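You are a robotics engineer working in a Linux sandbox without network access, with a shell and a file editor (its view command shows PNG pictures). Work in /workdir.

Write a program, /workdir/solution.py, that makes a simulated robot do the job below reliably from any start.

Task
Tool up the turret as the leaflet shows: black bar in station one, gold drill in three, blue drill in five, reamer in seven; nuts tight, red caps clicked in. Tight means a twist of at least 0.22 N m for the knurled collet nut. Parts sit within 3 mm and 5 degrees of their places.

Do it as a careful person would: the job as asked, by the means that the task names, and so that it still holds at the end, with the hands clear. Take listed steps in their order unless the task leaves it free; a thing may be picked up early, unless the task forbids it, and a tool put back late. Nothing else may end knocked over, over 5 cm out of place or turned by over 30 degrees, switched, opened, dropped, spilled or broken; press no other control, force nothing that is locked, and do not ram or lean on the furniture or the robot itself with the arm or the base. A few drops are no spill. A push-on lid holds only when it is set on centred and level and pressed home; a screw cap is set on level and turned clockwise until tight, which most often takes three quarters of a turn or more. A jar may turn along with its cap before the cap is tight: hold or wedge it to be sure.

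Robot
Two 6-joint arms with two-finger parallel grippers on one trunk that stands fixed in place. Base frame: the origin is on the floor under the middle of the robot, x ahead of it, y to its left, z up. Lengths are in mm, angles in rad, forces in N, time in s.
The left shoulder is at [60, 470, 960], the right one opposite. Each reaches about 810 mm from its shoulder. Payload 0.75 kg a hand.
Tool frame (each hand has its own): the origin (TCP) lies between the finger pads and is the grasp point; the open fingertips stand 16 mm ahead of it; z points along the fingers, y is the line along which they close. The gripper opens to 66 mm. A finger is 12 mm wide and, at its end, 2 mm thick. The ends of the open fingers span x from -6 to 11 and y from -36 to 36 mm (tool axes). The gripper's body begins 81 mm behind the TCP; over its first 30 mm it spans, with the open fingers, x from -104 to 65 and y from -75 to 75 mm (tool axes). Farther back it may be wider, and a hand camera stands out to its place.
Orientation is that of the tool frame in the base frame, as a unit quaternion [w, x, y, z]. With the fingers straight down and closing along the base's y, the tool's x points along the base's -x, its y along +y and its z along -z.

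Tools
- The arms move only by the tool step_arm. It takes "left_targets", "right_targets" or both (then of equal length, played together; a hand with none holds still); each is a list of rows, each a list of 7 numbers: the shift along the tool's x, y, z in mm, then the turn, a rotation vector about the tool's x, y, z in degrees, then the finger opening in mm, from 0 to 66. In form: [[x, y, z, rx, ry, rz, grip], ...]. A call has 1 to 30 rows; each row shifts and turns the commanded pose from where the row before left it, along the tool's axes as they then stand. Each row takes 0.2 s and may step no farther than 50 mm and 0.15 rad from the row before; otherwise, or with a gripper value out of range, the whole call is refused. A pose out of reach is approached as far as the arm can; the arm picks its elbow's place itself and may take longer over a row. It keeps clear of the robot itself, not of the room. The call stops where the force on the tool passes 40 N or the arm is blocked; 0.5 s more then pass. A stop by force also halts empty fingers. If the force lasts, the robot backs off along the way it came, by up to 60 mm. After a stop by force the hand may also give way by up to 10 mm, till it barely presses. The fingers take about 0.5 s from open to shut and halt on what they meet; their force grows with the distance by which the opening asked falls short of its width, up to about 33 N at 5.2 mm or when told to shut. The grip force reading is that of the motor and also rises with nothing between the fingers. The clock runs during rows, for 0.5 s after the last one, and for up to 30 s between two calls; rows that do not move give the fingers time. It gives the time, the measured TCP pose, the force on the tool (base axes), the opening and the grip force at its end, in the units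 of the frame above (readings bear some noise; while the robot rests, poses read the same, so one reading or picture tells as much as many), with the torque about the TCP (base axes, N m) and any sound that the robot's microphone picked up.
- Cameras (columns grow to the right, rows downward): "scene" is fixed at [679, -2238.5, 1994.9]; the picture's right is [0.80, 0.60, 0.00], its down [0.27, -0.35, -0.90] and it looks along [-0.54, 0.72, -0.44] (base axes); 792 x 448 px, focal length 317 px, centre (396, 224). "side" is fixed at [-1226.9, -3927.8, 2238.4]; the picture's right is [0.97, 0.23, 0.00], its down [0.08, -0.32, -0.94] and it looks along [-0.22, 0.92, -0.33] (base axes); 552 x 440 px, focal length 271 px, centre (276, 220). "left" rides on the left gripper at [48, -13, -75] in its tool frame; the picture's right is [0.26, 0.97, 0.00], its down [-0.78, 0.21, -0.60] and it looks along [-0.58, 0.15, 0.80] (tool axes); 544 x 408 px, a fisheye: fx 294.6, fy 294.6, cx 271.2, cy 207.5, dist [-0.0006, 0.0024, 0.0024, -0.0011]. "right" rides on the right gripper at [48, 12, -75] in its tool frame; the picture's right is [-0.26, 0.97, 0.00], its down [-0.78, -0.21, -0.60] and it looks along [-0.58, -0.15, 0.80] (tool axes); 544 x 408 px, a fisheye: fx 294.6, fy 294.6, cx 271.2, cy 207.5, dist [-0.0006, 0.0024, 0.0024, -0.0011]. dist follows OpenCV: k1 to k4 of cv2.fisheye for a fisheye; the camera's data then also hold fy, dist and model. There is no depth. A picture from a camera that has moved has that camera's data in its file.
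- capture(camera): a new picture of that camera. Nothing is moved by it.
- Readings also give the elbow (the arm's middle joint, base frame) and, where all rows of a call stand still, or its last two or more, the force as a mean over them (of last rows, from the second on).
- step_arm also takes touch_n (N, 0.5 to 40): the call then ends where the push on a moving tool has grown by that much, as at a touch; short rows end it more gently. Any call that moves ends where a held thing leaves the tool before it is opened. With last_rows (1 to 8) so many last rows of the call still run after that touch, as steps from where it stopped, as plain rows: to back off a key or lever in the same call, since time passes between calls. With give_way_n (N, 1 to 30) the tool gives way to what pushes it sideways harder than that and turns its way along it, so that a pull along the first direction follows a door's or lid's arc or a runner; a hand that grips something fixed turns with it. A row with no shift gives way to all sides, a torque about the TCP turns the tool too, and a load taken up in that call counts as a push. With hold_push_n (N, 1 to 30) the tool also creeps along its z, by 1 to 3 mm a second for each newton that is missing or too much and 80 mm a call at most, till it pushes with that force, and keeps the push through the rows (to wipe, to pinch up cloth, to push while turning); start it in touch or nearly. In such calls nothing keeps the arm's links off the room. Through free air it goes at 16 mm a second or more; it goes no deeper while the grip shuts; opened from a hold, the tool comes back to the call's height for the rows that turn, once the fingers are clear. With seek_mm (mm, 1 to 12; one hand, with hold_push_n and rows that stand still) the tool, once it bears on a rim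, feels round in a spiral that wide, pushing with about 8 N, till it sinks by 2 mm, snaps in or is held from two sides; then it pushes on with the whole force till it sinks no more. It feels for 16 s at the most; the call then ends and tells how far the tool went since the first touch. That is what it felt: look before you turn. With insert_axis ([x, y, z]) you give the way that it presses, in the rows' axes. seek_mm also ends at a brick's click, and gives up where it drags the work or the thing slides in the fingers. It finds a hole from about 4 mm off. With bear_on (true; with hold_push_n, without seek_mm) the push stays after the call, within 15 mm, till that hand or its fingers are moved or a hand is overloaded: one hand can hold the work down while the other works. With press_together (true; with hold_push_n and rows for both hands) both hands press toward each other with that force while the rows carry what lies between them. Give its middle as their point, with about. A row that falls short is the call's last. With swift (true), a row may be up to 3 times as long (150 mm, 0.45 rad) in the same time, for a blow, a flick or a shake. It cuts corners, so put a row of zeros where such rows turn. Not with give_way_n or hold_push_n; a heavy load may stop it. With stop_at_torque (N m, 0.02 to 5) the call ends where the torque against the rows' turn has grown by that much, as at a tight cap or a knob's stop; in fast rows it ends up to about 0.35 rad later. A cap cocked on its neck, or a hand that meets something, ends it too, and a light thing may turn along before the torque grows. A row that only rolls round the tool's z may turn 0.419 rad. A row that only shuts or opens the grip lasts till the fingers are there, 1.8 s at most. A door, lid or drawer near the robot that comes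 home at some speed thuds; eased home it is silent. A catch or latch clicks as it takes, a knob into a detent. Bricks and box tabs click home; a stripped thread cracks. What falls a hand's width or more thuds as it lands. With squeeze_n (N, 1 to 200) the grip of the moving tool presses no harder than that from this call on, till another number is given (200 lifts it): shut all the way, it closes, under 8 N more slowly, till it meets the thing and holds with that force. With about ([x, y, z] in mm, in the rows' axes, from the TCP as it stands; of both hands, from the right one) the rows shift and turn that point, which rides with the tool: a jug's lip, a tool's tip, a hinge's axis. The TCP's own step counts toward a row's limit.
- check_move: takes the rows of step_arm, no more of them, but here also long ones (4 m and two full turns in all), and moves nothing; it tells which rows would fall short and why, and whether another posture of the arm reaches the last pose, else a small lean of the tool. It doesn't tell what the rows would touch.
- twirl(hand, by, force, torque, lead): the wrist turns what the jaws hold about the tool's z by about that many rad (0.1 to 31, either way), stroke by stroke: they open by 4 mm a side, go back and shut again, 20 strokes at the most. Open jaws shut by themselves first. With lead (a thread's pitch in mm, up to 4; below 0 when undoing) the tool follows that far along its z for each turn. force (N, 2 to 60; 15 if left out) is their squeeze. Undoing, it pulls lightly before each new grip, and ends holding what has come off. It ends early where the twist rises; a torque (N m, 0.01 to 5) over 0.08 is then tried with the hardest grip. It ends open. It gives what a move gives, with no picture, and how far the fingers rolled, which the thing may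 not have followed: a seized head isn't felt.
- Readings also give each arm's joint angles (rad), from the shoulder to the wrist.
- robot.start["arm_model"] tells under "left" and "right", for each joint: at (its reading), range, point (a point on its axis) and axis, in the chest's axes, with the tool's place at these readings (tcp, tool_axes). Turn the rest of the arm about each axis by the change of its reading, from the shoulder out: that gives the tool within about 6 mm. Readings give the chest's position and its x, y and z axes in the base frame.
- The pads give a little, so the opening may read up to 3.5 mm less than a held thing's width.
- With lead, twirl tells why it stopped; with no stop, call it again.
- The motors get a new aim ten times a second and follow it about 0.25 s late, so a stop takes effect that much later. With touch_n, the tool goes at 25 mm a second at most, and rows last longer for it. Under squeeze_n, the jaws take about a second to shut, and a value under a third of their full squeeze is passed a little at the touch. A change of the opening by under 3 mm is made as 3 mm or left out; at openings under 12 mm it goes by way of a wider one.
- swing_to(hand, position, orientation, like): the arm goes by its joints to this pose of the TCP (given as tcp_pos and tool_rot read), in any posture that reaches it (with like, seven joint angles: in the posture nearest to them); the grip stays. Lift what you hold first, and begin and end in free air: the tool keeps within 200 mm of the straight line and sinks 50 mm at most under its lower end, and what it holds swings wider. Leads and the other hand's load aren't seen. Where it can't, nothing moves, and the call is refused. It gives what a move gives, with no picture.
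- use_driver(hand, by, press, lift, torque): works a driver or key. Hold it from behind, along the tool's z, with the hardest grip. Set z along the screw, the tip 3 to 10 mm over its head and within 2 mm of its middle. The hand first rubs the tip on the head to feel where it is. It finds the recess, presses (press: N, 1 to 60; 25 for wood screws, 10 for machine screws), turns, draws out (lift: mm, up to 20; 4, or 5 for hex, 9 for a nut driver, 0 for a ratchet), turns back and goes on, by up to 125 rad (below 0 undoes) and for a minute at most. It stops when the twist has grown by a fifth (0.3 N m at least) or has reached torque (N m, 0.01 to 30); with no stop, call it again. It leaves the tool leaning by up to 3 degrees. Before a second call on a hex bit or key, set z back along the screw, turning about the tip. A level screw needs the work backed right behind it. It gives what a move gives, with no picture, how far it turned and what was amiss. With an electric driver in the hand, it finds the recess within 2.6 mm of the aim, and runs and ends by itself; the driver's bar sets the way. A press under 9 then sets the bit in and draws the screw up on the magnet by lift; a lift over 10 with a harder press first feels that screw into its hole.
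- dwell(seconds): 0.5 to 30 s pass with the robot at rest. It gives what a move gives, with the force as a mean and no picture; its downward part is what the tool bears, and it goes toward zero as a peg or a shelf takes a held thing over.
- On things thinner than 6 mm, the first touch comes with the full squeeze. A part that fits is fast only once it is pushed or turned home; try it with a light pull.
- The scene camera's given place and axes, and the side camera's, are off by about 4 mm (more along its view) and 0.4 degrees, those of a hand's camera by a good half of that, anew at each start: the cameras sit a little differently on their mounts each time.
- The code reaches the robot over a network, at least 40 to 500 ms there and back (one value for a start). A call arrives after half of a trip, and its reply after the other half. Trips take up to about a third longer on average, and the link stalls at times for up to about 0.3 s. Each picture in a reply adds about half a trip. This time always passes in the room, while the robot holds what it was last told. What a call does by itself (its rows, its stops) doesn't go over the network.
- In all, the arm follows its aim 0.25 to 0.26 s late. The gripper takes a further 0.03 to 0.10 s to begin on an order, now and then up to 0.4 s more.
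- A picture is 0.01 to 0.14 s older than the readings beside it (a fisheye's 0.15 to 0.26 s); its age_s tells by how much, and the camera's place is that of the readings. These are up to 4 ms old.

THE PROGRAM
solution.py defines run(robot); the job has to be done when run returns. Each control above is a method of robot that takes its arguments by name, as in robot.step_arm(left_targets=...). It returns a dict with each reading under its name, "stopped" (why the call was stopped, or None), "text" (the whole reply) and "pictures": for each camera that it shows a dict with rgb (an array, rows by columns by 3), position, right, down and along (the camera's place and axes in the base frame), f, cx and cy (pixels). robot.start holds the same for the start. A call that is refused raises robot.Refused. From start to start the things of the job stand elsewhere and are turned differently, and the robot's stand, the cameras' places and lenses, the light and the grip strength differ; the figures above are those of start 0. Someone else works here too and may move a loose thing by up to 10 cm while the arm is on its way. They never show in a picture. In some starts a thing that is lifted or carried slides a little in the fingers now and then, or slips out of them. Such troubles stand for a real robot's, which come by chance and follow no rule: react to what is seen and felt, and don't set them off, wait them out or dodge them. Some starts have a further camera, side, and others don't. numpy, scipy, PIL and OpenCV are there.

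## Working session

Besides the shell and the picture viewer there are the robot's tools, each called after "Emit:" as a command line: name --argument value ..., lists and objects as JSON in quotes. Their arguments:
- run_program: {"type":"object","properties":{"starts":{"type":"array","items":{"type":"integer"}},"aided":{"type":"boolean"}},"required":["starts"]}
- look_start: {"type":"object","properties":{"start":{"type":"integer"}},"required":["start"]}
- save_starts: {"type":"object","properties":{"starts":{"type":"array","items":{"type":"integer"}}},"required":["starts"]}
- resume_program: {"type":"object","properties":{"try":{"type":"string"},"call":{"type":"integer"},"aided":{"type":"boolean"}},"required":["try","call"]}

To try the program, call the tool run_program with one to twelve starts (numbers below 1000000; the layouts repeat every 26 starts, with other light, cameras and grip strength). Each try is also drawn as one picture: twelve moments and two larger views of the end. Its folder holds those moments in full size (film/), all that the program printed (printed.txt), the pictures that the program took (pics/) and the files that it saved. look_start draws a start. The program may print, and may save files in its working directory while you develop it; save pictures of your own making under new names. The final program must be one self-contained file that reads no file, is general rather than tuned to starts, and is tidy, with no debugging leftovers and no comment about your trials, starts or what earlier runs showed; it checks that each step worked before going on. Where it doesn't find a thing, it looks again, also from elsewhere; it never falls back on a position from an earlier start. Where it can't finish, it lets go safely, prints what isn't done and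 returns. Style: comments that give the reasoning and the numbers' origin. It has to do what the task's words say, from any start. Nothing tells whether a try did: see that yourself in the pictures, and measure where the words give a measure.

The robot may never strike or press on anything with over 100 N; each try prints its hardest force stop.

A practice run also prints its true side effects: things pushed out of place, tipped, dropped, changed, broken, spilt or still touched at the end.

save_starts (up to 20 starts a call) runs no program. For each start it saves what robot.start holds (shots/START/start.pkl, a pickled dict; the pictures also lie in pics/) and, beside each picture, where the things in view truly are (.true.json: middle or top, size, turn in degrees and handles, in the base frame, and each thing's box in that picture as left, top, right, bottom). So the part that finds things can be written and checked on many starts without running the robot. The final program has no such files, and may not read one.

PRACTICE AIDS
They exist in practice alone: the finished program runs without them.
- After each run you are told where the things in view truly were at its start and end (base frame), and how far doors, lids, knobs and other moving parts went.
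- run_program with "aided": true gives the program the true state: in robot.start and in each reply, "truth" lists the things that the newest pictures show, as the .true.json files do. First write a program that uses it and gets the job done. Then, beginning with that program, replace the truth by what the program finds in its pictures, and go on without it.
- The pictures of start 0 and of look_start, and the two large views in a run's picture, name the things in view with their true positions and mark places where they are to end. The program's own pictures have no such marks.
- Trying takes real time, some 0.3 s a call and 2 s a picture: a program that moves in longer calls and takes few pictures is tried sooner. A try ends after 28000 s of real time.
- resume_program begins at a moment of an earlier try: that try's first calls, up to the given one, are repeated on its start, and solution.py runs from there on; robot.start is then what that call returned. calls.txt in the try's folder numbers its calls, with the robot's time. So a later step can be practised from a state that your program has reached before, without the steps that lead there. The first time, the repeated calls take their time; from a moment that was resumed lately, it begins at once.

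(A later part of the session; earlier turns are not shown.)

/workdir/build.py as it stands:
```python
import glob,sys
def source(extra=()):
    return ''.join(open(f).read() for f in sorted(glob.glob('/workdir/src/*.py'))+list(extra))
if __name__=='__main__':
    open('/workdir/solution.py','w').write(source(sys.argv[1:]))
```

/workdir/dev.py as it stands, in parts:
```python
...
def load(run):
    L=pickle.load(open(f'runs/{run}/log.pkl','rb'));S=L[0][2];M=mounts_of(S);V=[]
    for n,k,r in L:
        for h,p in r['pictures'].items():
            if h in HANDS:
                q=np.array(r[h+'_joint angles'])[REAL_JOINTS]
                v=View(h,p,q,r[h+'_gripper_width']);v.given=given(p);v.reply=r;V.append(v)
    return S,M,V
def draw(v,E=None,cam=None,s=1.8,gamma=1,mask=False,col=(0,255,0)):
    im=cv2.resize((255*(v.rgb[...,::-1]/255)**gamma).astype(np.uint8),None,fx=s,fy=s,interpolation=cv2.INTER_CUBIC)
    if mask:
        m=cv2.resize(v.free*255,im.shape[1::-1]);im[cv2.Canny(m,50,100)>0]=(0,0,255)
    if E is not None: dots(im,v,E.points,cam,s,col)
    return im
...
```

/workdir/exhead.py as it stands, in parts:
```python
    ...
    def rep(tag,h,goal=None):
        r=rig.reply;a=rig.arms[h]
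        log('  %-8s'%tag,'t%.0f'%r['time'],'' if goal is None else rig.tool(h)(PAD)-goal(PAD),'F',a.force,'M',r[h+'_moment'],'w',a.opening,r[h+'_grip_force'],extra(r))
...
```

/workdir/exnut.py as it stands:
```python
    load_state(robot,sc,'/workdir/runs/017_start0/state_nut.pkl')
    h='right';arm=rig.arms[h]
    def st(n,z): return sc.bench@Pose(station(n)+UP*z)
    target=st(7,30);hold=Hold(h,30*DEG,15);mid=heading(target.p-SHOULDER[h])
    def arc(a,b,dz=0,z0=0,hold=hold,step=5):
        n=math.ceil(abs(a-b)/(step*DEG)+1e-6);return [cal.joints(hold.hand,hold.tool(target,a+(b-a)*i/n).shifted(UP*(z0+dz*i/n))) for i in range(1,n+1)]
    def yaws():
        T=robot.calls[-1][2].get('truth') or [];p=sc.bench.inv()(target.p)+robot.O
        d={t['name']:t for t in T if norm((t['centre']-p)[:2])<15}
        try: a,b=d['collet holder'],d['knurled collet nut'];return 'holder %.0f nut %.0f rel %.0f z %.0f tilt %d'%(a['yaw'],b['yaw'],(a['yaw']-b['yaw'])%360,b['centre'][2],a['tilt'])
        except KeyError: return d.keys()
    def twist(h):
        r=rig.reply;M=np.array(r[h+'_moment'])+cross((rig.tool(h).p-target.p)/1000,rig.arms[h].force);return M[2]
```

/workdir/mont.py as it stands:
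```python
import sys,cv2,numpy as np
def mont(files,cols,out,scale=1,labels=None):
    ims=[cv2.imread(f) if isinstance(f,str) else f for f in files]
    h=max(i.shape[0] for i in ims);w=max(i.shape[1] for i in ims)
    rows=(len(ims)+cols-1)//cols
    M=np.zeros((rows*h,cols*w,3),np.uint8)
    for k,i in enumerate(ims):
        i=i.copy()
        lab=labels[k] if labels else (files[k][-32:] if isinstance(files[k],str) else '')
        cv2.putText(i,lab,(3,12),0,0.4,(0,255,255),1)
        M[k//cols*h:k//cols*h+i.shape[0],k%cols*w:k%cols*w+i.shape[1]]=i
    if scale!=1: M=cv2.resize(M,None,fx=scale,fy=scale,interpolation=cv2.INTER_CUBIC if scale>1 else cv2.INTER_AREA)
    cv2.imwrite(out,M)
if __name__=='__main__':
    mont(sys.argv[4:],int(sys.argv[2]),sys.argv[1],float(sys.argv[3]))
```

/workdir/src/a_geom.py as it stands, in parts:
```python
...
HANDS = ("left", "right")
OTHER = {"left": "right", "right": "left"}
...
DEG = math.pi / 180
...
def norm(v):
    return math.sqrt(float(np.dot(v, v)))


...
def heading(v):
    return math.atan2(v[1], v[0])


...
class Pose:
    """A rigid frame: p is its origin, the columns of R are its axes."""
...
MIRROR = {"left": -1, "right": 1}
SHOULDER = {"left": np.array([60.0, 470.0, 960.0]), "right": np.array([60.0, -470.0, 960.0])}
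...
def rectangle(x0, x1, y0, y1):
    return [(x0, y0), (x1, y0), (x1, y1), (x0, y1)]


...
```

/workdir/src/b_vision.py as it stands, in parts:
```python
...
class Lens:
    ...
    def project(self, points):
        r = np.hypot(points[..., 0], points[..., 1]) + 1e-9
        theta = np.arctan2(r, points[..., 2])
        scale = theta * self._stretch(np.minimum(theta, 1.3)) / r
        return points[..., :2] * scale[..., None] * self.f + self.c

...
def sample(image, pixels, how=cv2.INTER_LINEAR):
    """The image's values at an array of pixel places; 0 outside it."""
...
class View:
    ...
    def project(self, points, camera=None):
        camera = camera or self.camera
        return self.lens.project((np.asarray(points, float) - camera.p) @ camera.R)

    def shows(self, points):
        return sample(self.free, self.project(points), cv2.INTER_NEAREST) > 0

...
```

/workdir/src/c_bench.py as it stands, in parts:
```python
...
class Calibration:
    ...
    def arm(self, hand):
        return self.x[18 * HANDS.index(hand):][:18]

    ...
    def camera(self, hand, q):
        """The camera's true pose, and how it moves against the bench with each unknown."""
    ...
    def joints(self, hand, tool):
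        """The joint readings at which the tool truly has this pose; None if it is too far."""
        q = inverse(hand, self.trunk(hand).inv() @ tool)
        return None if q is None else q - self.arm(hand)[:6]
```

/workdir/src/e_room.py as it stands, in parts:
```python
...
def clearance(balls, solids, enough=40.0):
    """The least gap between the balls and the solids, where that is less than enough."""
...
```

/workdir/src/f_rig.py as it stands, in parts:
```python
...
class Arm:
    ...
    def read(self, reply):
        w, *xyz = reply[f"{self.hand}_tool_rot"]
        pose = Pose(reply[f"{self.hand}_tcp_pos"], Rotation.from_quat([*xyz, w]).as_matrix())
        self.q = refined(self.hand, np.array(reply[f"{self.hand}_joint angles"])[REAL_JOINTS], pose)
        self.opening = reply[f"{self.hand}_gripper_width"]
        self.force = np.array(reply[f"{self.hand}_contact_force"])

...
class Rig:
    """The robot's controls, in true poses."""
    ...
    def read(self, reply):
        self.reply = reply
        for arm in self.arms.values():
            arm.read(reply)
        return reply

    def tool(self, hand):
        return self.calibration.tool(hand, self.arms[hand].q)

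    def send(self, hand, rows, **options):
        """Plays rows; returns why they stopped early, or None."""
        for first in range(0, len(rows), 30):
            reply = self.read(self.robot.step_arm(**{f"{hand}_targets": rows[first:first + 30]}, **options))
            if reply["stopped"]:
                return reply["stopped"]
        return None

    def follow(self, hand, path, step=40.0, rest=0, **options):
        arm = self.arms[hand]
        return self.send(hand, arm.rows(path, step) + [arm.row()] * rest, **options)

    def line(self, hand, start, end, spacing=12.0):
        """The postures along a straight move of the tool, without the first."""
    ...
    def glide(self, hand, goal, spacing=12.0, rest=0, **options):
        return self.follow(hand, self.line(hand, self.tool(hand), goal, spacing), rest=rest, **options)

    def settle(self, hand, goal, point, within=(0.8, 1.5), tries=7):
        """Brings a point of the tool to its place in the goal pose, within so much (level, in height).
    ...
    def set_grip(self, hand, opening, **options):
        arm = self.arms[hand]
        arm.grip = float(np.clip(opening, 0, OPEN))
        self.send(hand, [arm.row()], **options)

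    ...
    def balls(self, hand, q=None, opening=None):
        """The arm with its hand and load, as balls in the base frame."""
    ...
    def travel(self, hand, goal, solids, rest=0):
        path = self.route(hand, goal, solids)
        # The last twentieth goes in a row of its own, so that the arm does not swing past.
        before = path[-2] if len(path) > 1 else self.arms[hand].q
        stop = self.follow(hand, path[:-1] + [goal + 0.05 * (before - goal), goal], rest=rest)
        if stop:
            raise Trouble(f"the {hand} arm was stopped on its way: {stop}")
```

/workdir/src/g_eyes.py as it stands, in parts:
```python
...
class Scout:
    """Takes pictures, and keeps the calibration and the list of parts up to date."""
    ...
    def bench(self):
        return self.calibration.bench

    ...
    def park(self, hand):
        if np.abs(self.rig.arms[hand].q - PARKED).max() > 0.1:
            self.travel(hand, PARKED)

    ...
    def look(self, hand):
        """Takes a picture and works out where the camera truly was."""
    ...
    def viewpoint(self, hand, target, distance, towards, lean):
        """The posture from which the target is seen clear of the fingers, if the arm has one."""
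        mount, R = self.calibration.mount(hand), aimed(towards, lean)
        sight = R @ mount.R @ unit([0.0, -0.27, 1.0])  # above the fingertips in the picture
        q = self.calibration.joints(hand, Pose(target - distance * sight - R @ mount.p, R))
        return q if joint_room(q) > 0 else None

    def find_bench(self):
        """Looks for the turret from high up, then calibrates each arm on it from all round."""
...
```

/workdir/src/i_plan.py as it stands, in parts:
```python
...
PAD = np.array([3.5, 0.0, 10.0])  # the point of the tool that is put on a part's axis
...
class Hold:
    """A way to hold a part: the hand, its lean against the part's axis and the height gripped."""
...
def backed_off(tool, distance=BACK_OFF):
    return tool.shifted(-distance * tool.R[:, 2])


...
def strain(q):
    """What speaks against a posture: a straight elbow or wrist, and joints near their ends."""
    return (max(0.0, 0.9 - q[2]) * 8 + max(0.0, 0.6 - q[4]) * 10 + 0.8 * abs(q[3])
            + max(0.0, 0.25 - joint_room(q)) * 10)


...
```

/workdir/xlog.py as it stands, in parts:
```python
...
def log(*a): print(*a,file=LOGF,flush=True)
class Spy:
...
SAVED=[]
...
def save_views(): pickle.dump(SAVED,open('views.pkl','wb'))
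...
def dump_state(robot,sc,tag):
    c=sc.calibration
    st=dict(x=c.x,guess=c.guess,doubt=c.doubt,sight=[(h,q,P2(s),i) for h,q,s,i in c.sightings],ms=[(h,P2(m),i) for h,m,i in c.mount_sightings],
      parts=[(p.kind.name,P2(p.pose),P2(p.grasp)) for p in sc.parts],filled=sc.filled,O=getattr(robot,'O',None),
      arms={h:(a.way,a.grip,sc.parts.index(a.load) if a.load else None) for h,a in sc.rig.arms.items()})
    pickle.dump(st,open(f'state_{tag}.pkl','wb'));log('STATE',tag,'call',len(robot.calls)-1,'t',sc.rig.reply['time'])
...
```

Emit:
resume_program --try "runs/017_start0" --call 299 --aided true

```text
start 0: the program ran to its end; ended at 793 s after 61 calls; force stops 0; side effects: none; picture: runs/018_start0/film.png
truly, at the start (base frame, mm): boring holder middle [600.0, 212.0, 775.0], turned -49.0 degrees; reducing sleeve middle [688.0, -347.0, 759.0], turned 176.0 degrees; boring holder middle [310.0, 165.0, 775.0], turned 46.0 degrees; reducing sleeve middle [286.0, -203.0, 759.0], turned -85.0 degrees; collet holder middle [322.0, 278.0, 778.0], turned 54.0 degrees; spring collet middle [284.0, -406.0, 759.0], turned -131.0 degrees; collet holder middle [572.0, 109.0, 785.0], turned 149.0 degrees; spring collet middle [279.0, -319.0, 759.0], turned -157.0 degrees; twist drill middle [505.0, -272.0, 801.0], turned -90.0 degrees; boring bar middle [505.0, -327.0, 794.0], turned -90.0 degrees; reamer middle [505.0, -382.0, 796.0], turned -90.0 degrees; short spot drill middle [505.0, -437.0, 785.0], turned -90.0 degrees; knurled collet nut middle [279.0, -115.0, 753.0], turned 59.0 degrees; knurled collet nut middle [276.0, -12.0, 753.0], turned 45.0 degrees; blanking cap middle [590.0, -180.0, 754.0], turned -126.0 degrees; blanking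 cap middle [572.0, -239.0, 754.0], turned 8.0 degrees
truly, at the end (base frame, mm): boring holder middle [600.0, 212.0, 775.0], turned -49.0 degrees; reducing sleeve middle [688.0, -347.0, 759.0], turned 176.0 degrees; boring holder middle [310.0, 165.0, 775.0], turned 46.0 degrees; collet holder middle [445.0, 4.0, 804.0], turned -37.0 degrees; collet holder middle [572.0, 109.0, 785.0], turned 149.0 degrees; spring collet middle [445.0, 4.0, 835.0], turned -97.0 degrees; twist drill middle [505.0, -272.0, 801.0], turned -90.0 degrees; reamer middle [445.0, 4.0, 867.0], turned -42.0 degrees; knurled collet nut middle [279.0, -115.0, 753.0], turned 59.0 degrees; knurled collet nut middle [445.0, 4.0, 845.0], turned -83.0 degrees; blanking cap middle [590.0, -180.0, 754.0], turned -126.0 degrees; blanking cap middle [572.0, -239.0, 754.0], turned 8.0 degrees; blanking cap middle [336.0, -212.0, 754.0], turned -11.0 degrees; leaflet middle [736.0, -67.0, 873.0], turned -91.0 degrees
```

```bash
cd /workdir && d=$(ls -d runs/* | tail -1); echo $d; sed 's/array//g' $d/log.txt | cut -c1-260; tail -2 $d/calls.txt
```

```text
runs/018_start0
dz 0
  turn     t702 [1.8  1.23 0.83] F [10.9  9.2  0.7] M [-0.16, 0.15, 0.2] w 40.3 33.1 {}
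      twist 0.22
  turn     t704 [1.88 0.96 1.06] F [7.4 8.5 0.4] M [-0.07, 0.23, 0.12] w 40.3 33.0 {}
      twist 0.13
  turn     t706 [ 1.85 -0.18  1.11] F [-4.2 -8.9  1.6] M [0.18, 0.13, 0.13] w 40.3 33.3 {}
      twist 0.12
  turn     t707 [ 1.93 -0.24  1.03] F [ -4.9 -11.2   0.2] M [0.3, 0.05, 0.18] w 40.3 33.0 {}
      twist 0.17
holder -166 nut 156 rel 38 z 845 tilt 0
holder -166 nut 156 rel 38 z 845 tilt 0
dz -4
  turn     t721 [1.96 0.83 0.17] F [9.  9.  1.9] M [-0.01, 0.4, 0.19] w 40.1 32.6 {}
      twist 0.21
  turn     t723 [2.13 1.44 0.24] F [-1.1 -2.8 -0.7] M [0.27, -0.1, 0.14] w 40.1 33.1 {}
      twist 0.14
  turn     t725 [1.94 0.35 0.4 ] F [ -7.7 -11.3   2.7] M [0.31, 0.12, 0.2] w 40.1 33.2 {}
      twist 0.19
  turn     t727 [2.5  0.08 0.32] F [ -7.2 -11.2   2.7] M [0.14, -0.2, 0.07] w 40.1 32.6 {}
      twist 0.06
holder 136 nut 96 rel 40 z 845 tilt 0
holder 136 nut 96 rel 40 z 845 tilt 0
dz -8
  turn     t742 [ 1.46  0.31 -1.77] F [5.7 3.5 5. ] M [-0.15, 0.49, 0.3] w 40.3 33.0 {}
      twist 0.31
  turn     t743 [ 1.13  0.3  -1.52] F [ 1.4 -0.1  2.2] M [-0.27, 0.34, 0.12] w 40.3 33.3 {}
      twist 0.12
  turn     t745 [ 1.28  0.27 -1.64] F [ -9.2 -13.6   5. ] M [0.04, 0.09, 0.22] w 40.3 33.6 {}
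      twist 0.22
  turn     t746 [ 1.11  0.56 -1.46] F [ -8.8 -14.8   4.7] M [0.11, 0.04, 0.25] w 40.3 33.0 {}
      twist 0.26
holder 79 nut 36 rel 43 z 845 tilt 0
holder 79 nut 36 rel 43 z 845 tilt 0
dz -12
  turn     t762 [ 1.1  -0.52 -3.42] F [4.2 2.4 6.5] M [-0.19, 0.48, 0.3] w 40.3 32.5 {}
      twist 0.31
  turn     t764 [ 0.62 -0.44 -3.45] F [-5.3 -8.7  1.6] M [0.13, -0.05, 0.17] w 40.1 33.0 {}
      twist 0.17
  turn     t766 [ 0.44 -0.16 -3.42] F [ -9.2 -13.9   5.2] M [0.0, 0.15, 0.24] w 40.1 33.1 {}
      twist 0.25
  turn     t768 [ 0.32 -0.09 -3.4 ] F [ -9.7 -15.6   6.3] M [0.05, 0.15, 0.28] w 40.1 33.6 {}
      twist 0.30
holder 20 nut -24 rel 44 z 845 tilt 0
holder 20 nut -24 rel 44 z 845 tilt 0
dz -16
  turn     t783 [ 1.25 -0.32 -2.23] F [ 1.5 -2.1 10.1] M [-0.28, 0.43, 0.41] w 40.3 32.6 {}
      twist 0.41
  turn     t785 [ 1.29  0.1  -1.77] F [ -6.4 -10.2   5.8] M [0.06, -0.04, 0.21] w 40.1 32.8 {}
      twist 0.20
  turn     t787 [ 0.89  0.26 -1.98] F [-13.  -17.7  11. ] M [-0.03, 0.03, 0.33] w 40.1 32.8 {}
      twist 0.34
  turn     t788 [ 0.78  0.19 -2.07] F [-11.1 -15.8  10.8] M [-0.2, -0.04, 0.34] w 40.3 33.0 {}
      twist 0.35
holder -37 nut -83 rel 46 z 845 tilt 1
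holder -37 nut -83 rel 46 z 845 tilt 0
359 792.1 s step_arm
360 792.5 s capture
```

```bash
cd /workdir && ls runs | tail -3 && cat > ex11.py <<'E'
    try:
        L='left';lh=Hold(L,45*DEG,45);holder=st(7,-36);sl=heading(target.p-SHOULDER[L])
        rig.glide(h,backed_off(rig.tool(h),60))
        G=lh.tool(holder,sl);rig.arms[L].grip=64
        sc.travel(L,cal.joints(L,backed_off(G,60)),rest=1);rig.glide(L,backed_off(G,8));rig.settle(L,G,PAD,tries=4);rig.set_grip(L,0);rep('held',L,G)
        v=sc.look(L);log(yaws())
        A=hold.tool(target,mid+45*DEG)
        rig.follow(h,[cal.joints(h,backed_off(A,60))]);rig.glide(h,A);rig.settle(h,A,PAD,tries=3);rep('at',h,A)
        rig.set_grip(h,0,squeeze_n=200)
        rows=arm.rows(arc(mid+45*DEG,mid-45*DEG,step=3))
        for k in range(0,len(rows),2):
            s=rig.send(h,rows[k:k+2]);rep('turn',h,hold.tool(target,heading(rig.tool(h).R[:,2])))
            t=twist(h),twist(L);v=sc.look(h)
            log('      spin %.1f twist %.2f %.2f'%((heading(rig.tool(h).R[:,2])-mid)/DEG,*t),yaws(),'left',rig.tool(L)(PAD)-G(PAD))
            if s: break
        rig.set_grip(h,54);v=sc.look(h);log(yaws())
        rig.set_grip(L,64);v=sc.look(h);log(yaws())
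    finally:
        save_views()
E
python3 build.py xlog.py exhead.py exnut.py ex11.py
```

```text
016_start0
017_start0
018_start0
```

Emit:
resume_program --try "runs/017_start0" --call 299 --aided true

```text
start 0: the program crashed; ended at 700 s after 2 calls; force stops 0; side effects: none; picture: runs/019_start0/film.png
truly, at the start (base frame, mm): boring holder middle [600.0, 212.0, 775.0], turned -49.0 degrees; reducing sleeve middle [688.0, -347.0, 759.0], turned 176.0 degrees; boring holder middle [310.0, 165.0, 775.0], turned 46.0 degrees; reducing sleeve middle [286.0, -203.0, 759.0], turned -85.0 degrees; collet holder middle [322.0, 278.0, 778.0], turned 54.0 degrees; spring collet middle [284.0, -406.0, 759.0], turned -131.0 degrees; collet holder middle [572.0, 109.0, 785.0], turned 149.0 degrees; spring collet middle [279.0, -319.0, 759.0], turned -157.0 degrees; twist drill middle [505.0, -272.0, 801.0], turned -90.0 degrees; boring bar middle [505.0, -327.0, 794.0], turned -90.0 degrees; reamer middle [505.0, -382.0, 796.0], turned -90.0 degrees; short spot drill middle [505.0, -437.0, 785.0], turned -90.0 degrees; knurled collet nut middle [279.0, -115.0, 753.0], turned 59.0 degrees; knurled collet nut middle [276.0, -12.0, 753.0], turned 45.0 degrees; blanking cap middle [590.0, -180.0, 754.0], turned -126.0 degrees; blanking cap middle [572.0, -239.0, 754.0], turned 8.0 degrees
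truly, at the end (base frame, mm): boring holder middle [600.0, 212.0, 775.0], turned -49.0 degrees; reducing sleeve middle [688.0, -347.0, 759.0], turned 176.0 degrees; boring holder middle [310.0, 165.0, 775.0], turned 46.0 degrees; collet holder middle [445.0, 3.0, 804.0], turned -108.0 degrees; collet holder middle [572.0, 109.0, 785.0], turned 149.0 degrees; spring collet middle [445.0, 3.0, 835.0], turned -167.0 degrees; twist drill middle [505.0, -272.0, 801.0], turned -90.0 degrees; boring bar middle [505.0, -327.0, 794.0], turned -90.0 degrees; reamer middle [445.0, 3.0, 867.0], turned -111.0 degrees; short spot drill middle [505.0, -437.0, 785.0], turned -90.0 degrees; knurled collet nut middle [279.0, -115.0, 753.0], turned 59.0 degrees; knurled collet nut middle [445.0, 3.0, 845.0], turned -145.0 degrees; blanking cap middle [590.0, -180.0, 754.0], turned -126.0 degrees; blanking cap middle [553.0, -493.0, 754.0], turned -125.0 degrees; blanking cap middle [572.0, -239.0, 754.0], turned 8.0 degrees; blanking cap middle [336.0, -212.0, 754.0], turned -11.0 degrees
Traceback (most recent call last):
  File "solution.py", line 1390, in run
    sc.travel(L,cal.joints(L,backed_off(G,60)),rest=1);rig.glide(L,backed_off(G,8));rig.settle(L,G,PAD,tries=4);rig.set_grip(L,0);rep('held',L,G)
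                                                       ~~~~~~~~~^^^^^^^^^^^^^^^^^^^
  File "solution.py", line 981, in glide
    return self.follow(hand, self.line(hand, self.tool(hand), goal, spacing), rest=rest, **options)
                             ~~~~~~~~~^^^^^^^^^^^^^^^^^^^^^^^^^^^^^^^^^^^^^^
  File "solution.py", line 977, in line
    raise Trouble(f"the {hand} arm cannot follow a straight line there")
<run_path>.Trouble: the left arm cannot follow a straight line there
```

```bash
cd /workdir && d=$(ls -d runs/* | tail -1); echo $d; sed 's/array//g' $d/log.txt | cut -c1-300; tail -2 $d/calls.txt
```

```text
runs/019_start0
300 694.9 s step_arm
301 699.3 s step_arm
```

```bash
cd /workdir && sed -i 's/sl=heading(target.p-SHOULDER\[L\])/sl=heading(target.p-SHOULDER[L])-35*DEG/; s/Hold(L,45\*DEG,45)/Hold(L,40*DEG,46)/' ex11.py && python3 build.py xlog.py exhead.py exnut.py ex11.py
```

```text
(no output)
```

Emit:
resume_program --try "runs/017_start0" --call 299 --aided true

```text
start 0: the program ran to its end; ended at 750 s after 42 calls; force stops 1, the hardest at 48 N; side effects: none; picture: runs/020_start0/film.png
truly, at the start (base frame, mm): boring holder middle [600.0, 212.0, 775.0], turned -49.0 degrees; reducing sleeve middle [688.0, -347.0, 759.0], turned 176.0 degrees; boring holder middle [310.0, 165.0, 775.0], turned 46.0 degrees; reducing sleeve middle [286.0, -203.0, 759.0], turned -85.0 degrees; collet holder middle [322.0, 278.0, 778.0], turned 54.0 degrees; spring collet middle [284.0, -406.0, 759.0], turned -131.0 degrees; collet holder middle [572.0, 109.0, 785.0], turned 149.0 degrees; spring collet middle [279.0, -319.0, 759.0], turned -157.0 degrees; twist drill middle [505.0, -272.0, 801.0], turned -90.0 degrees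; boring bar middle [505.0, -327.0, 794.0], turned -90.0 degrees; reamer middle [505.0, -382.0, 796.0], turned -90.0 degrees; short spot drill middle [505.0, -437.0, 785.0], turned -90.0 degrees; knurled collet nut middle [279.0, -115.0, 753.0], turned 59.0 degrees; knurled collet nut middle [276.0, -12.0, 753.0], turned 45.0 degrees; blanking cap middle [590.0, -180.0, 754.0], turned -126.0 degrees; blanking cap middle [572.0, -239.0, 754.0], turned 8.0 degrees
truly, at the end (base frame, mm): boring holder middle [600.0, 212.0, 775.0], turned -49.0 degrees; reducing sleeve middle [688.0, -347.0, 759.0], turned 176.0 degrees; boring holder middle [310.0, 165.0, 775.0], turned 46.0 degrees; collet holder middle [445.0, 3.0, 804.0], turned -135.0 degrees; collet holder middle [572.0, 109.0, 785.0], turned 149.0 degrees; spring collet middle [446.0, 3.0, 835.0], turned 166.0 degrees; reamer middle [446.0, 3.0, 867.0], turned -137.0 degrees; knurled collet nut middle [279.0, -115.0, 753.0], turned 59.0 degrees; knurled collet nut middle [445.0, 3.0, 845.0], turned 170.0 degrees; blanking cap middle [572.0, -239.0, 754.0], turned 8.0 degrees; leaflet middle [736.0, -67.0, 873.0], turned -91.0 degrees
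```

```bash
cd /workdir && d=$(ls -d runs/* | tail -1); echo $d; sed 's/array//g' $d/log.txt | cut -c1-300; tail -2 $d/calls.txt
```

```text
runs/020_start0
  held     t706 [ 0.98 -1.27 -0.35] F [-6.7  8.1  3.2] M [0.03, -0.06, 0.04] w 45.4 33.4 {}
holder -107 nut -145 rel 38 z 845 tilt 0
  at       t716 [ 6.23 -4.46  0.52] F [ -5.1 -13.    9.5] M [0.1, -0.27, -0.22] w 53.5 0.0 {}
  turn     t719 [ 1.99 -1.52 -1.2 ] F [ 7.4 -3.4  7.6] M [0.03, 0.48, 0.36] w 41.3 32.7 {}
      spin 39.9 twist 0.38 0.22 holder -107 nut -145 rel 38 z 845 tilt 0 left [ 1.07 -1.3  -0.33]
  turn     t721 [ 1.43  0.54 -0.92] F [ 7.6 -2.5  6.7] M [0.53, 0.21, 0.21] w 40.8 30.9 {}
      spin 34.0 twist 0.22 -0.01 holder -107 nut -145 rel 38 z 845 tilt 0 left [ 0.95 -1.32 -0.39]
  turn     t724 [ 1.39  1.2  -0.99] F [11.4  1.7  6.9] M [-0.53, 0.6, 0.32] w 40.3 29.5 {}
      spin 27.9 twist 0.33 0.00 holder -108 nut -147 rel 39 z 845 tilt 0 left [ 0.71 -1.43 -0.44]
  turn     t726 [ 1.56  0.7  -0.98] F [ 9.3 -2.9  5.9] M [0.92, 0.78, 1.07] w 40.1 29.3 {}
      spin 22.6 twist 1.08 -0.65 holder -108 nut -152 rel 44 z 845 tilt 0 left [ 0.75 -1.4  -0.5 ]
  turn     t728 [ 1.81 -0.12 -0.79] F [ 8.2 -5.6  6.2] M [1.4, 1.21, 1.41] w 40.1 28.7 {}
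      spin 16.8 twist 1.42 -0.80 holder -109 nut -157 rel 48 z 845 tilt 1 left [ 0.85 -1.23 -0.48]
  turn     t730 [ 2.13 -0.42 -0.86] F [ 6.6 -6.4  6.8] M [2.05, 1.16, 1.48] w 40.3 28.7 {}
      spin 11.2 twist 1.49 -0.79 holder -111 nut -163 rel 52 z 845 tilt 1 left [ 0.92 -0.51 -0.43]
  turn     t732 [ 2.05 -0.84 -0.96] F [ 6.5 -6.5  7. ] M [2.2, 1.24, 1.41] w 40.3 29.7 {}
      spin 5.3 twist 1.42 -0.77 holder -115 nut -168 rel 53 z 845 tilt 1 left [ 0.84  0.94 -0.43]
  turn     t734 [ 2.1  -1.28 -0.85] F [  1.3 -11.6   6.2] M [1.82, 0.9, 1.31] w 40.3 29.2 {}
      spin -0.9 twist 1.30 -0.67 holder -121 nut -173 rel 52 z 845 tilt 1 left [ 1.08  3.1  -0.9 ]
  turn     t736 [ 1.84 -2.22 -0.21] F [ -5.3 -20.    9.9] M [1.8, 0.49, 1.79] w 40.6 30.6 {}
      spin -7.1 twist 1.76 -1.09 holder -123 nut -176 rel 53 z 845 tilt 1 left [ 1.12  4.71 -1.21]
  turn     t738 [ 1.17 -3.18  0.2 ] F [-10.1 -29.4  10.5] M [1.57, 0.84, 2.25] w 40.8 31.7 {}
      spin -13.8 twist 2.22 -1.05 holder -125 nut -179 rel 54 z 846 tilt 2 left [ 1.03  5.87 -1.12]
  turn     t740 [-0.14 -4.    0.36] F [-13.  -32.1  12.2] M [1.58, 0.7, 2.28] w 41.3 33.3 {}
      spin -19.6 twist 2.27 -1.14 holder -126 nut 180 rel 54 z 846 tilt 2 left [ 1.62  7.8  -1.33]
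  turn     t742 [-0.59 -3.72  0.36] F [-14.6 -33.3  12.8] M [1.57, 0.41, 2.14] w 41.5 33.1 {}
      spin -25.7 twist 2.15 -1.22 holder -130 nut 175 rel 55 z 846 tilt 2 left [ 1.55 10.44 -1.17]
  turn     t744 [-1.65 -2.91  0.88] F [-0.4 -1.8  1. ] M [0.55, -0.14, 0.34] w 41.5 33.2 {'stopped': 'stopped in row 2 (left hand): the force on the tool passed its limit at 48 N (the readings are from after the stop) (hand on the other arm); the commanded pose is now the measured one', 'stops so fa
      spin -27.9 twist 0.34 -0.08 holder -132 nut 172 rel 56 z 846 tilt 1 left [ 0.49 12.13 -0.85]
holder -134 nut 170 rel 56 z 846 tilt 1
holder -135 nut 170 rel 55 z 845 tilt 0
340 749.2 s step_arm
341 749.6 s capture
```

```bash
cd /workdir && df -h . | tail -1; du -sh runs; python3 - <<'E'
import json,glob,numpy as np
for s in range(26):
    T={}
    for f in glob.glob(f'shots/{s}/pics/*.true.json'):
        for t in json.load(open(f))['things']:
            T[(t['name'],tuple(t['centre']))]=t
    T=list(T.values());d=[t for t in T if t['name']=='twist drill']
    if not d: print(s,'no drill',len(T));continue
    O=np.array(d[0]['centre'][:2])-(60,-192)
    P=np.array([t['centre'][:2] for t in T if t['name']!='leaflet'])-O
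    tools=[(t['name'][:6],int(t['centre'][1]-O[1])) for t in T if t['name'] in('boring bar','reamer','short spot drill')]
    print(s,len(T),O,P.min(0),P.max(0),[ (np.array(t['centre'][:2])-O,t['yaw']) for t in T if t['name']=='leaflet'],sorted(tools))
E
```

```text
/dev/vda        252G  2.2G   79G   3% /
557M	runs
0 16 [445. -80.] [-169. -357.] [243. 358.] [] [('boring', -247), ('reamer', -302), ('short ', -357)]
1 16 [445.  19.] [-174. -382.] [199. 392.] [] [('boring', -246)]
2 16 [ 495. -131.] [-174. -493.] [145. 405.] [] [('boring', -246), ('reamer', -301), ('short ', -357)]
3 16 [545.  19.] [-182. -443.] [210. 420.] [] [('boring', -246), ('reamer', -301)]
4 14 [445. -81.] [-163. -483.] [172. 407.] [] []
5 16 [495.  19.] [-162. -453.] [250. 387.] [] [('boring', -246)]
6 16 [445.  19.] [-172. -469.] [205. 400.] [] [('boring', -246), ('reamer', -301), ('short ', -357)]
7 16 [495.  70.] [-195. -357.] [197. 353.] [] [('boring', -247), ('reamer', -302), ('short ', -357)]
8 16 [445. 120.] [-173. -459.] [176. 379.] [] [('boring', -247), ('reamer', -302)]
9 16 [495.  19.] [-173. -365.] [222. 397.] [] [('boring', -246), ('reamer', -301), ('short ', -357)]
10 12 [495.  20.] [-147. -461.] [249. 517.] [] []
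11 16 [445.  20.] [-171. -506.] [209. 366.] [] [('boring', -247), ('reamer', -302), ('short ', -357)]
12 16 [495. -81.] [-178. -478.] [187. 358.] [] [('boring', -246), ('reamer', -301)]
13 16 [495.  19.] [-176. -357.] [210. 382.] [] [('boring', -246), ('reamer', -301), ('short ', -357)]
14 15 [495. -80.] [-190. -351.] [188. 365.] [] [('boring', -247)]
15 16 [445. 119.] [-160. -366.] [182. 404.] [] [('boring', -246), ('reamer', -301), ('short ', -357)]
16 16 [445. -30.] [-164. -392.] [244. 408.] [] [('boring', -247), ('reamer', -302), ('short ', -357)]
17 16 [495. -81.] [-181. -459.] [210. 366.] [] [('boring', -246), ('reamer', -301)]
18 16 [495.  20.] [-194. -472.] [178. 373.] [] [('boring', -247), ('reamer', -302)]
19 16 [495. -30.] [-182. -433.] [237. 394.] [] [('boring', -247), ('reamer', -302)]
20 16 [495. -31.] [-180. -436.] [138. 363.] [] [('boring', -246), ('reamer', -301), ('short ', -357)]
21 16 [445.  19.] [-160. -468.] [203. 429.] [] [('boring', -246), ('reamer', -301), ('short ', -357)]
22 16 [495. -31.] [-187. -478.] [146. 452.] [] [('boring', -246), ('short ', -357)]
23 15 [495. -30.] [-182. -475.] [143. 399.] [] [('boring', -247)]
24 16 [495.  20.] [-178. -443.] [210. 347.] [] [('boring', -247), ('reamer', -302)]
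25 16 [495. -31.] [-186. -362.] [228. 275.] [] [('boring', -246), ('reamer', -301), ('short ', -357)]
```

```bash
cd /workdir && python3 - <<'E'
s=open('src/g_eyes.py').read()
s+='''
    def look_at(self, hand, target, distance, swing=0.0):
        """A picture of the target from as nearly above as the arm can manage; None if it cannot."""
        towards, solids = heading(target - SHOULDER[hand]) + swing, self.solids()
        for lean in np.arange(8, 70, 8) * DEG:
            q = self.viewpoint(hand, target, distance, towards, lean)
            if q is not None and strain(q) < 3 and clearance(self.rig.balls(hand, q), solids) > 25:
                self.travel(hand, q, rest=1)
                return self.look(hand)
        return None

    def survey(self, distance=320):
        """Pictures of the whole table top, each place in three or more."""
        views = []
        for hand in HANDS:
            self.park(OTHER[hand])
            for row, y in enumerate((470, 290, 110)):
                for x in (-140, 20, 180)[::(-1) ** row]:
                    views.append(self.look_at(hand, self.bench([x, -MIRROR[hand] * y, 0]), distance))
        return [view for view in views if view]
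'''
open('src/g_eyes.py','w').write(s)
E
cat > ex12.py <<'E'
def run(robot):
    robot=Spy(robot);rig=Rig(robot);sc=Scout(rig);cal=rig.calibration
    try:
        sc.find_bench();log(len(SAVED),rig.reply['time'],sc.bench.p)
        V=sc.survey();log(len(V),[v.anchored for v in V],rig.reply['time'])
        robot.O=None;dump_state(robot,sc,'survey')
    finally:
        save_views()
E
python3 build.py xlog.py ex12.py
```

```text
(no output)
```

Emit:
run_program --starts '[1,2,3,24]' --aided true

```text
start 1: the program ran to its end; ended at 92 s after 59 calls; force stops 0; side effects: none; picture: runs/021_start1/film.png
truly, at the start (base frame, mm): boring holder middle [335.0, 404.0, 775.0], turned 148.0 degrees; reducing sleeve middle [320.0, 158.0, 759.0], turned 31.0 degrees; boring holder middle [554.0, 149.0, 775.0], turned 95.0 degrees; reducing sleeve middle [618.0, -342.0, 759.0], turned -47.0 degrees; collet holder middle [321.0, 204.0, 763.0], turned -90.0 degrees; spring collet middle [628.0, -267.0, 759.0], turned -46.0 degrees; collet holder middle [644.0, 341.0, 778.0], turned -71.0 degrees; spring collet middle [274.0, -158.0, 759.0], turned 151.0 degrees; twist drill middle [505.0, -173.0, 801.0], turned -90.0 degrees; boring bar middle [505.0, -227.0, 794.0], turned -90.0 degrees; knurled collet nut middle [536.0, 411.0, 753.0], turned -13.0 degrees; knurled collet nut middle [296.0, 297.0, 753.0], turned 178.0 degrees; blanking cap middle [340.0, -363.0, 762.0], turned -127.0 degrees; blanking cap middle [444.0, -133.0, 754.0], turned 153.0 degrees; blanking cap middle [271.0, -214.0, 754.0], turned 0.0 degrees; blanking cap middle [567.0, -230.0, 754.0], turned 27.0 degrees
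truly, at the end (base frame, mm): boring holder middle [335.0, 404.0, 775.0], turned 148.0 degrees; reducing sleeve middle [320.0, 158.0, 759.0], turned 31.0 degrees; boring holder middle [554.0, 149.0, 775.0], turned 95.0 degrees; reducing sleeve middle [618.0, -342.0, 759.0], turned -47.0 degrees; collet holder middle [321.0, 204.0, 763.0], turned -90.0 degrees; spring collet middle [628.0, -267.0, 759.0], turned -46.0 degrees; collet holder middle [644.0, 341.0, 778.0], turned -71.0 degrees; twist drill middle [505.0, -173.0, 801.0], turned -90.0 degrees; boring bar middle [505.0, -227.0, 794.0], turned -90.0 degrees; reamer middle [505.0, -282.0, 796.0], turned -90.0 degrees; short spot drill middle [505.0, -338.0, 785.0], turned -90.0 degrees; knurled collet nut middle [536.0, 411.0, 753.0], turned -13.0 degrees; blanking cap middle [444.0, -133.0, 754.0], turned 153.0 degrees; blanking cap middle [567.0, -230.0, 754.0], turned 27.0 degrees; leaflet middle [773.0, 39.0, 873.0], turned -83.0 degrees

start 2: the program ran to its end; ended at 112 s after 59 calls; force stops 0; side effects: none; picture: runs/021_start2/film.png
truly, at the start (base frame, mm): boring holder middle [509.0, 272.0, 775.0], turned 137.0 degrees; reducing sleeve middle [382.0, -34.0, 759.0], turned -36.0 degrees; boring holder middle [332.0, 98.0, 775.0], turned -17.0 degrees; reducing sleeve middle [639.0, -283.0, 759.0], turned 115.0 degrees; collet holder middle [425.0, 274.0, 778.0], turned 110.0 degrees; spring collet middle [371.0, -624.0, 759.0], turned 98.0 degrees; collet holder middle [640.0, 41.0, 778.0], turned 20.0 degrees; spring collet middle [321.0, -215.0, 759.0], turned -5.0 degrees; twist drill middle [555.0, -323.0, 801.0], turned -90.0 degrees; boring bar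 middle [555.0, -377.0, 794.0], turned -90.0 degrees; reamer middle [555.0, -432.0, 796.0], turned -90.0 degrees; short spot drill middle [555.0, -488.0, 785.0], turned -90.0 degrees; knurled collet nut middle [324.0, -129.0, 753.0], turned -42.0 degrees; knurled collet nut middle [496.0, 7.0, 753.0], turned 62.0 degrees; blanking cap middle [451.0, -599.0, 754.0], turned 71.0 degrees; blanking cap middle [373.0, -226.0, 754.0], turned -40.0 degrees
truly, at the end (base frame, mm): reducing sleeve middle [382.0, -34.0, 759.0], turned -36.0 degrees; reducing sleeve middle [639.0, -283.0, 759.0], turned 115.0 degrees; spring collet middle [371.0, -624.0, 759.0], turned 98.0 degrees; collet holder middle [640.0, 41.0, 778.0], turned 20.0 degrees; twist drill middle [555.0, -323.0, 801.0], turned -90.0 degrees; boring bar middle [555.0, -377.0, 794.0], turned -90.0 degrees; reamer middle [555.0, -432.0, 796.0], turned -90.0 degrees; short spot drill middle [555.0, -488.0, 785.0], turned -90.0 degrees; knurled collet nut middle [496.0, 7.0, 753.0], turned 62.0 degrees; blanking cap middle [623.0, -396.0, 754.0], turned 7.0 degrees; leaflet middle [789.0, -136.0, 873.0], turned -91.0 degrees

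start 3: the program ran to its end; ended at 81 s after 57 calls; force stops 0; side effects: none; picture: runs/021_start3/film.png
truly, at the start (base frame, mm): boring holder middle [440.0, 299.0, 775.0], turned 180.0 degrees; reducing sleeve middle [735.0, -190.0, 759.0], turned -180.0 degrees; boring holder middle [378.0, 109.0, 775.0], turned 173.0 degrees; reducing sleeve middle [482.0, -414.0, 759.0], turned -146.0 degrees; collet holder middle [363.0, 344.0, 778.0], turned -130.0 degrees; spring collet middle [755.0, -350.0, 759.0], turned 109.0 degrees; collet holder middle [660.0, 129.0, 778.0], turned -146.0 degrees; spring collet middle [628.0, -424.0, 759.0], turned -170.0 degrees; twist drill middle [605.0, -173.0, 801.0], turned -90.0 degrees; boring bar middle [605.0, -227.0, 794.0], turned -90.0 degrees; reamer middle [605.0, -282.0, 796.0], turned -90.0 degrees; knurled collet nut middle [564.0, 439.0, 753.0], turned 29.0 degrees; knurled collet nut middle [453.0, 175.0, 753.0], turned 19.0 degrees; blanking cap middle [392.0, -34.0, 754.0], turned -164.0 degrees; blanking cap middle [383.0, -262.0, 754.0], turned -64.0 degrees; blanking cap middle [387.0, -170.0, 754.0], turned -80.0 degrees
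truly, at the end (base frame, mm): reducing sleeve middle [735.0, -190.0, 759.0], turned -180.0 degrees; boring holder middle [378.0, 109.0, 775.0], turned 173.0 degrees; spring collet middle [755.0, -350.0, 759.0], turned 109.0 degrees; collet holder middle [660.0, 129.0, 778.0], turned -146.0 degrees; spring collet middle [628.0, -424.0, 759.0], turned -170.0 degrees; twist drill middle [605.0, -173.0, 801.0], turned -90.0 degrees; boring bar middle [605.0, -227.0, 794.0], turned -90.0 degrees; reamer middle [605.0, -282.0, 796.0], turned -90.0 degrees; short spot drill middle [605.0, -338.0, 785.0], turned -90.0 degrees; knurled collet nut middle [564.0, 439.0, 753.0], turned 29.0 degrees; knurled collet nut middle [453.0, 175.0, 753.0], turned 19.0 degrees; leaflet middle [839.0, 100.0, 873.0], turned -80.0 degrees

start 24: the program ran to its end; ended at 80 s after 57 calls; force stops 0; side effects: none; picture: runs/021_start24/film.png
truly, at the start (base frame, mm): boring holder middle [705.0, 178.0, 781.0], turned 121.0 degrees; reducing sleeve middle [676.0, -166.0, 759.0], turned -111.0 degrees; boring holder middle [632.0, 97.0, 775.0], turned 17.0 degrees; reducing sleeve middle [646.0, -280.0, 759.0], turned 169.0 degrees; collet holder middle [343.0, 89.0, 778.0], turned -142.0 degrees; spring collet middle [324.0, -107.0, 759.0], turned -25.0 degrees; collet holder middle [629.0, 365.0, 778.0], turned 9.0 degrees; spring collet middle [317.0, -333.0, 759.0], turned -170.0 degrees; twist drill middle [555.0, -172.0, 801.0], turned -90.0 degrees; boring bar middle [555.0, -227.0, 794.0], turned -90.0 degrees; reamer middle [555.0, -282.0, 796.0], turned -90.0 degrees; knurled collet nut middle [381.0, 198.0, 753.0], turned 78.0 degrees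; knurled collet nut middle [379.0, 367.0, 753.0], turned -134.0 degrees; blanking cap middle [325.0, 9.0, 754.0], turned -60.0 degrees; blanking cap middle [553.0, -423.0, 754.0], turned -7.0 degrees; blanking cap middle [510.0, -240.0, 754.0], turned -102.0 degrees
truly, at the end (base frame, mm): boring holder middle [705.0, 178.0, 781.0], turned 121.0 degrees; reducing sleeve middle [676.0, -166.0, 759.0], turned -111.0 degrees; boring holder middle [632.0, 97.0, 775.0], turned 17.0 degrees; reducing sleeve middle [646.0, -280.0, 759.0], turned 169.0 degrees; collet holder middle [629.0, 365.0, 778.0], turned 9.0 degrees; twist drill middle [555.0, -172.0, 801.0], turned -90.0 degrees; boring bar middle [555.0, -227.0, 794.0], turned -90.0 degrees; reamer middle [555.0, -282.0, 796.0], turned -90.0 degrees; short spot drill middle [555.0, -337.0, 785.0], turned -90.0 degrees; knurled collet nut middle [381.0, 198.0, 753.0], turned 78.0 degrees; blanking cap middle [553.0, -423.0, 754.0], turned -7.0 degrees; blanking cap middle [510.0, -240.0, 754.0], turned -102.0 degrees; leaflet middle [832.0, -22.0, 873.0], turned -89.0 degrees
```

```bash
cd /workdir; tail -n 3 runs/021*/log.txt; cat > t13.py <<'E'
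from dev import *
V=views(sys.argv[1])
idx=[int(a) for a in sys.argv[2:]] or range(len(V)-18,len(V))
mont([draw(V[i],s=.75,gamma=.9)[:230] for i in idx],4,'v/a.png',1,[str(i) for i in idx])
E
ls runs | tail -4; python3 t13.py 021_start1
```

```text
==> runs/021_start1/log.txt <==
9 48.6 [446.28  24.4  739.41]
18 [False, True, False, True, True, True, True, True, True, True, True, False, True, True, True, True, True, True] 91.7
STATE survey call 59 t 91.7

==> runs/021_start2/log.txt <==
9 54.2 [ 494.2  -131.04  740.04]
18 [True, False, True, True, True, True, True, True, True, True, True, False, True, True, True, True, True, True] 110.8
STATE survey call 59 t 110.8

==> runs/021_start24/log.txt <==
8 40.5 [496.65  23.16 738.88]
18 [False, True, True, True, True, True, True, True, True, True, True, False, True, True, True, True, True, True] 80.3
STATE survey call 57 t 80.3

==> runs/021_start3/log.txt <==
8 40.0 [544.09  16.14 738.64]
18 [False, True, False, True, True, True, True, True, True, True, True, False, True, True, True, True, True, True] 81.1
STATE survey call 57 t 81.1
021_start1
021_start2
021_start24
021_start3
```

View /workdir/v/a.png

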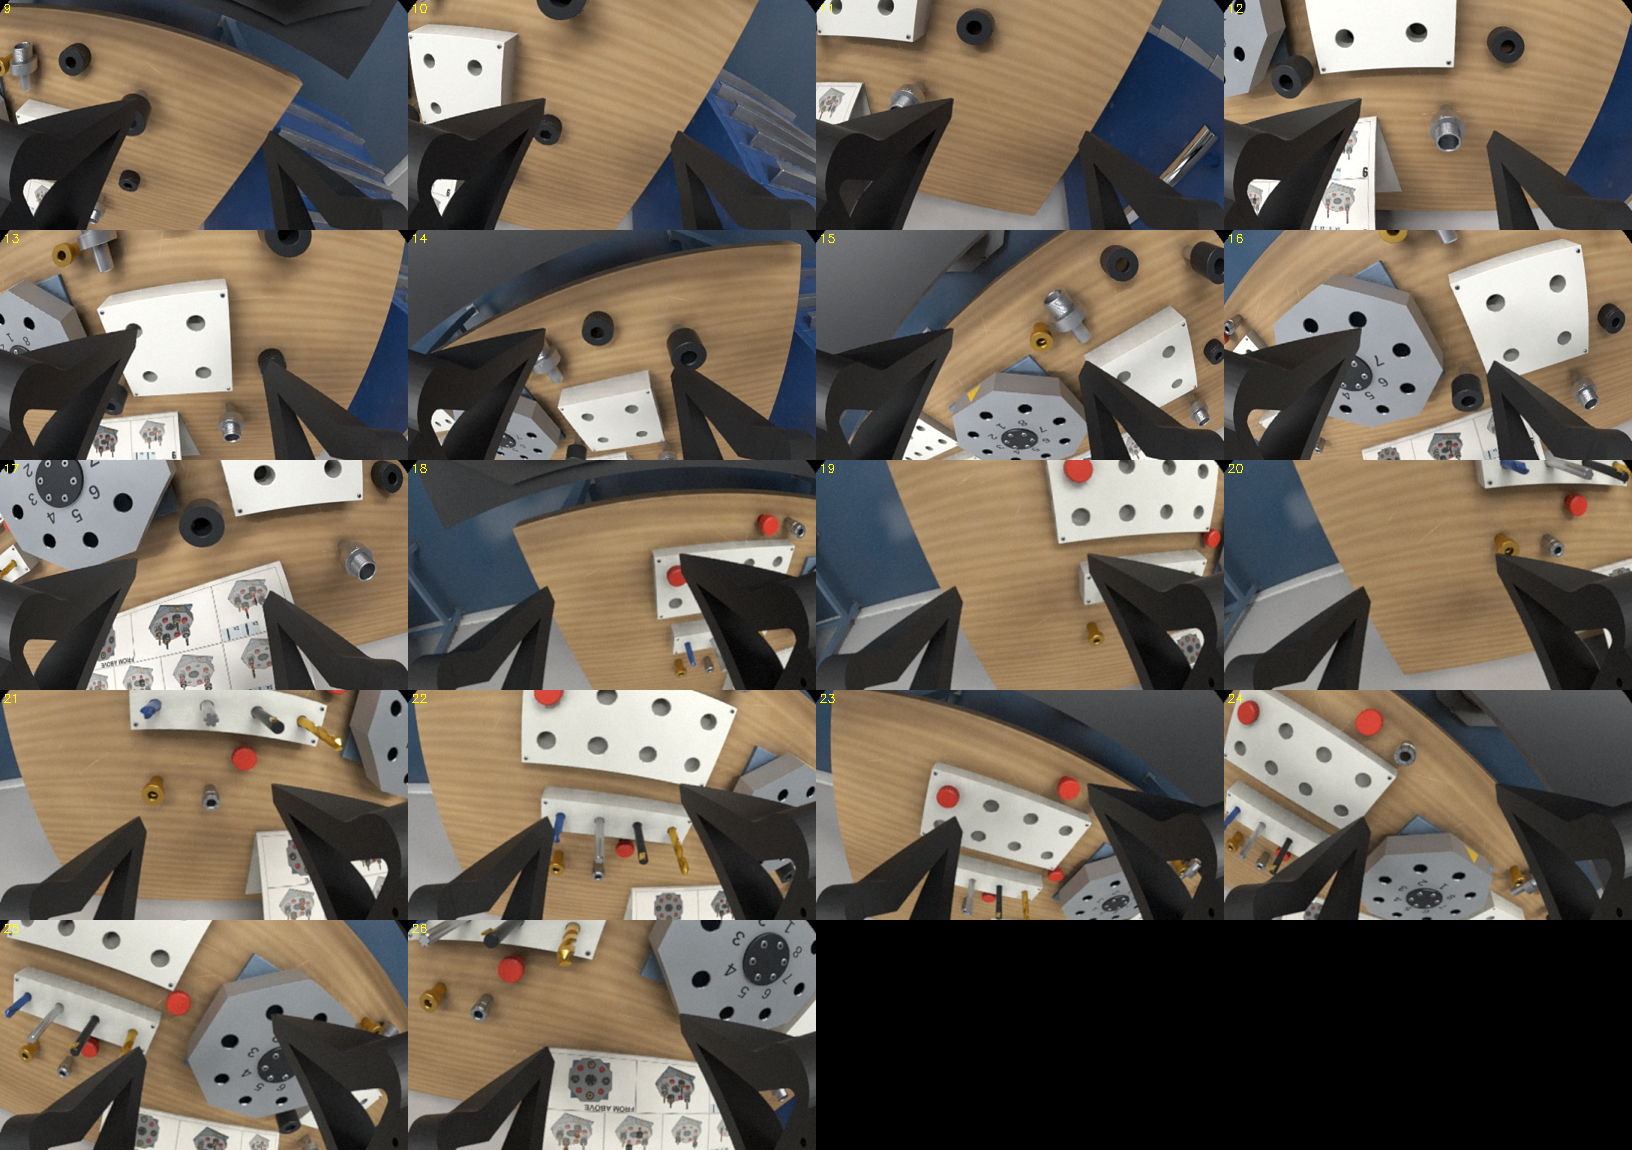

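```bash
cd /workdir && cat > t14.py <<'E'
from dev import *
B=Pose(np.zeros(3));ims=[]
for run in sys.argv[1:]:
    V=views(run)
    xs=np.arange(560,-280,-2.);ys=np.arange(720,-660,-2.)
    G=np.stack([*np.meshgrid(xs,ys,indexing='ij'),np.zeros((len(xs),len(ys)))],-1)
    best=np.full(G.shape[:2],-1e9);out=np.zeros(G.shape,np.uint8)
    for v in V:
        d=G-v.camera.p;q=-d[...,2]/np.linalg.norm(d,axis=-1)
        ok=v.shows(G)&(q>best);out[ok]=sample(v.rgb,v.project(G))[ok];best[ok]=q[ok]
    im=out[...,::-1].copy();f=lambda x,y:(int((720-y)/2),int((560-x)/2))
    cv2.rectangle(im,f(-210,-590),f(480,590),(0,255,0),1);cv2.line(im,f(193,-200),f(193,230),(0,0,255),1);cv2.line(im,f(-50,625),f(500,625),(0,0,255),1)
    ims.append(im)
mont(ims,2,'v/a.png',1,sys.argv[1:])
E
python3 t14.py 021_start1 021_start2 021_start3 021_start24; grep -h -A12 '"leaflet"' runs/021_start1/pics/*.true.json 2>/dev/null | head -5; python3 - <<'E'
import pickle
for r in ('1','2','3','24'):
    V=pickle.load(open(f'/workdir/runs/021_start{r}/views.pkl','rb'))
    T={(t['name'],tuple(t['centre'])):t for v in V for t in v['truth'] or []}
    print(r,len(T),[t for t in T.values() if t['name']=='leaflet' or t['tilt']>2])
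E
```

```text
1 19 [{'name': 'collet holder', 'centre': [321.0, 204.0, 763.0], 'size': [46.0, 46.0, 76.0], 'yaw': -90.0, 'tilt': 90, 'foot_top_z': [739.0, 787.0]}, {'name': 'leaflet', 'centre': [773.0, 39.0, 873.0], 'size': [420.0, 193.0, 265.0], 'yaw': -83.0, 'tilt': 0, 'foot_top_z': [740.0, 1005.0]}]
2 19 [{'name': 'blanking cap', 'centre': [373.0, -226.0, 754.0], 'size': [30.0, 30.0, 28.0], 'yaw': -40.0, 'tilt': 68, 'foot_top_z': [731.0, 777.0]}, {'name': 'leaflet', 'centre': [789.0, -136.0, 873.0], 'size': [420.0, 193.0, 265.0], 'yaw': -91.0, 'tilt': 0, 'foot_top_z': [740.0, 1005.0]}]
3 19 [{'name': 'leaflet', 'centre': [839.0, 100.0, 873.0], 'size': [420.0, 193.0, 265.0], 'yaw': -80.0, 'tilt': 0, 'foot_top_z': [740.0, 1005.0]}]
24 19 [{'name': 'boring holder', 'centre': [705.0, 178.0, 781.0], 'size': [46.0, 46.0, 70.0], 'yaw': 121.0, 'tilt': 152, 'foot_top_z': [737.0, 825.0]}, {'name': 'leaflet', 'centre': [832.0, -22.0, 873.0], 'size': [420.0, 193.0, 265.0], 'yaw': -89.0, 'tilt': 0, 'foot_top_z': [740.0, 1005.0]}]
```

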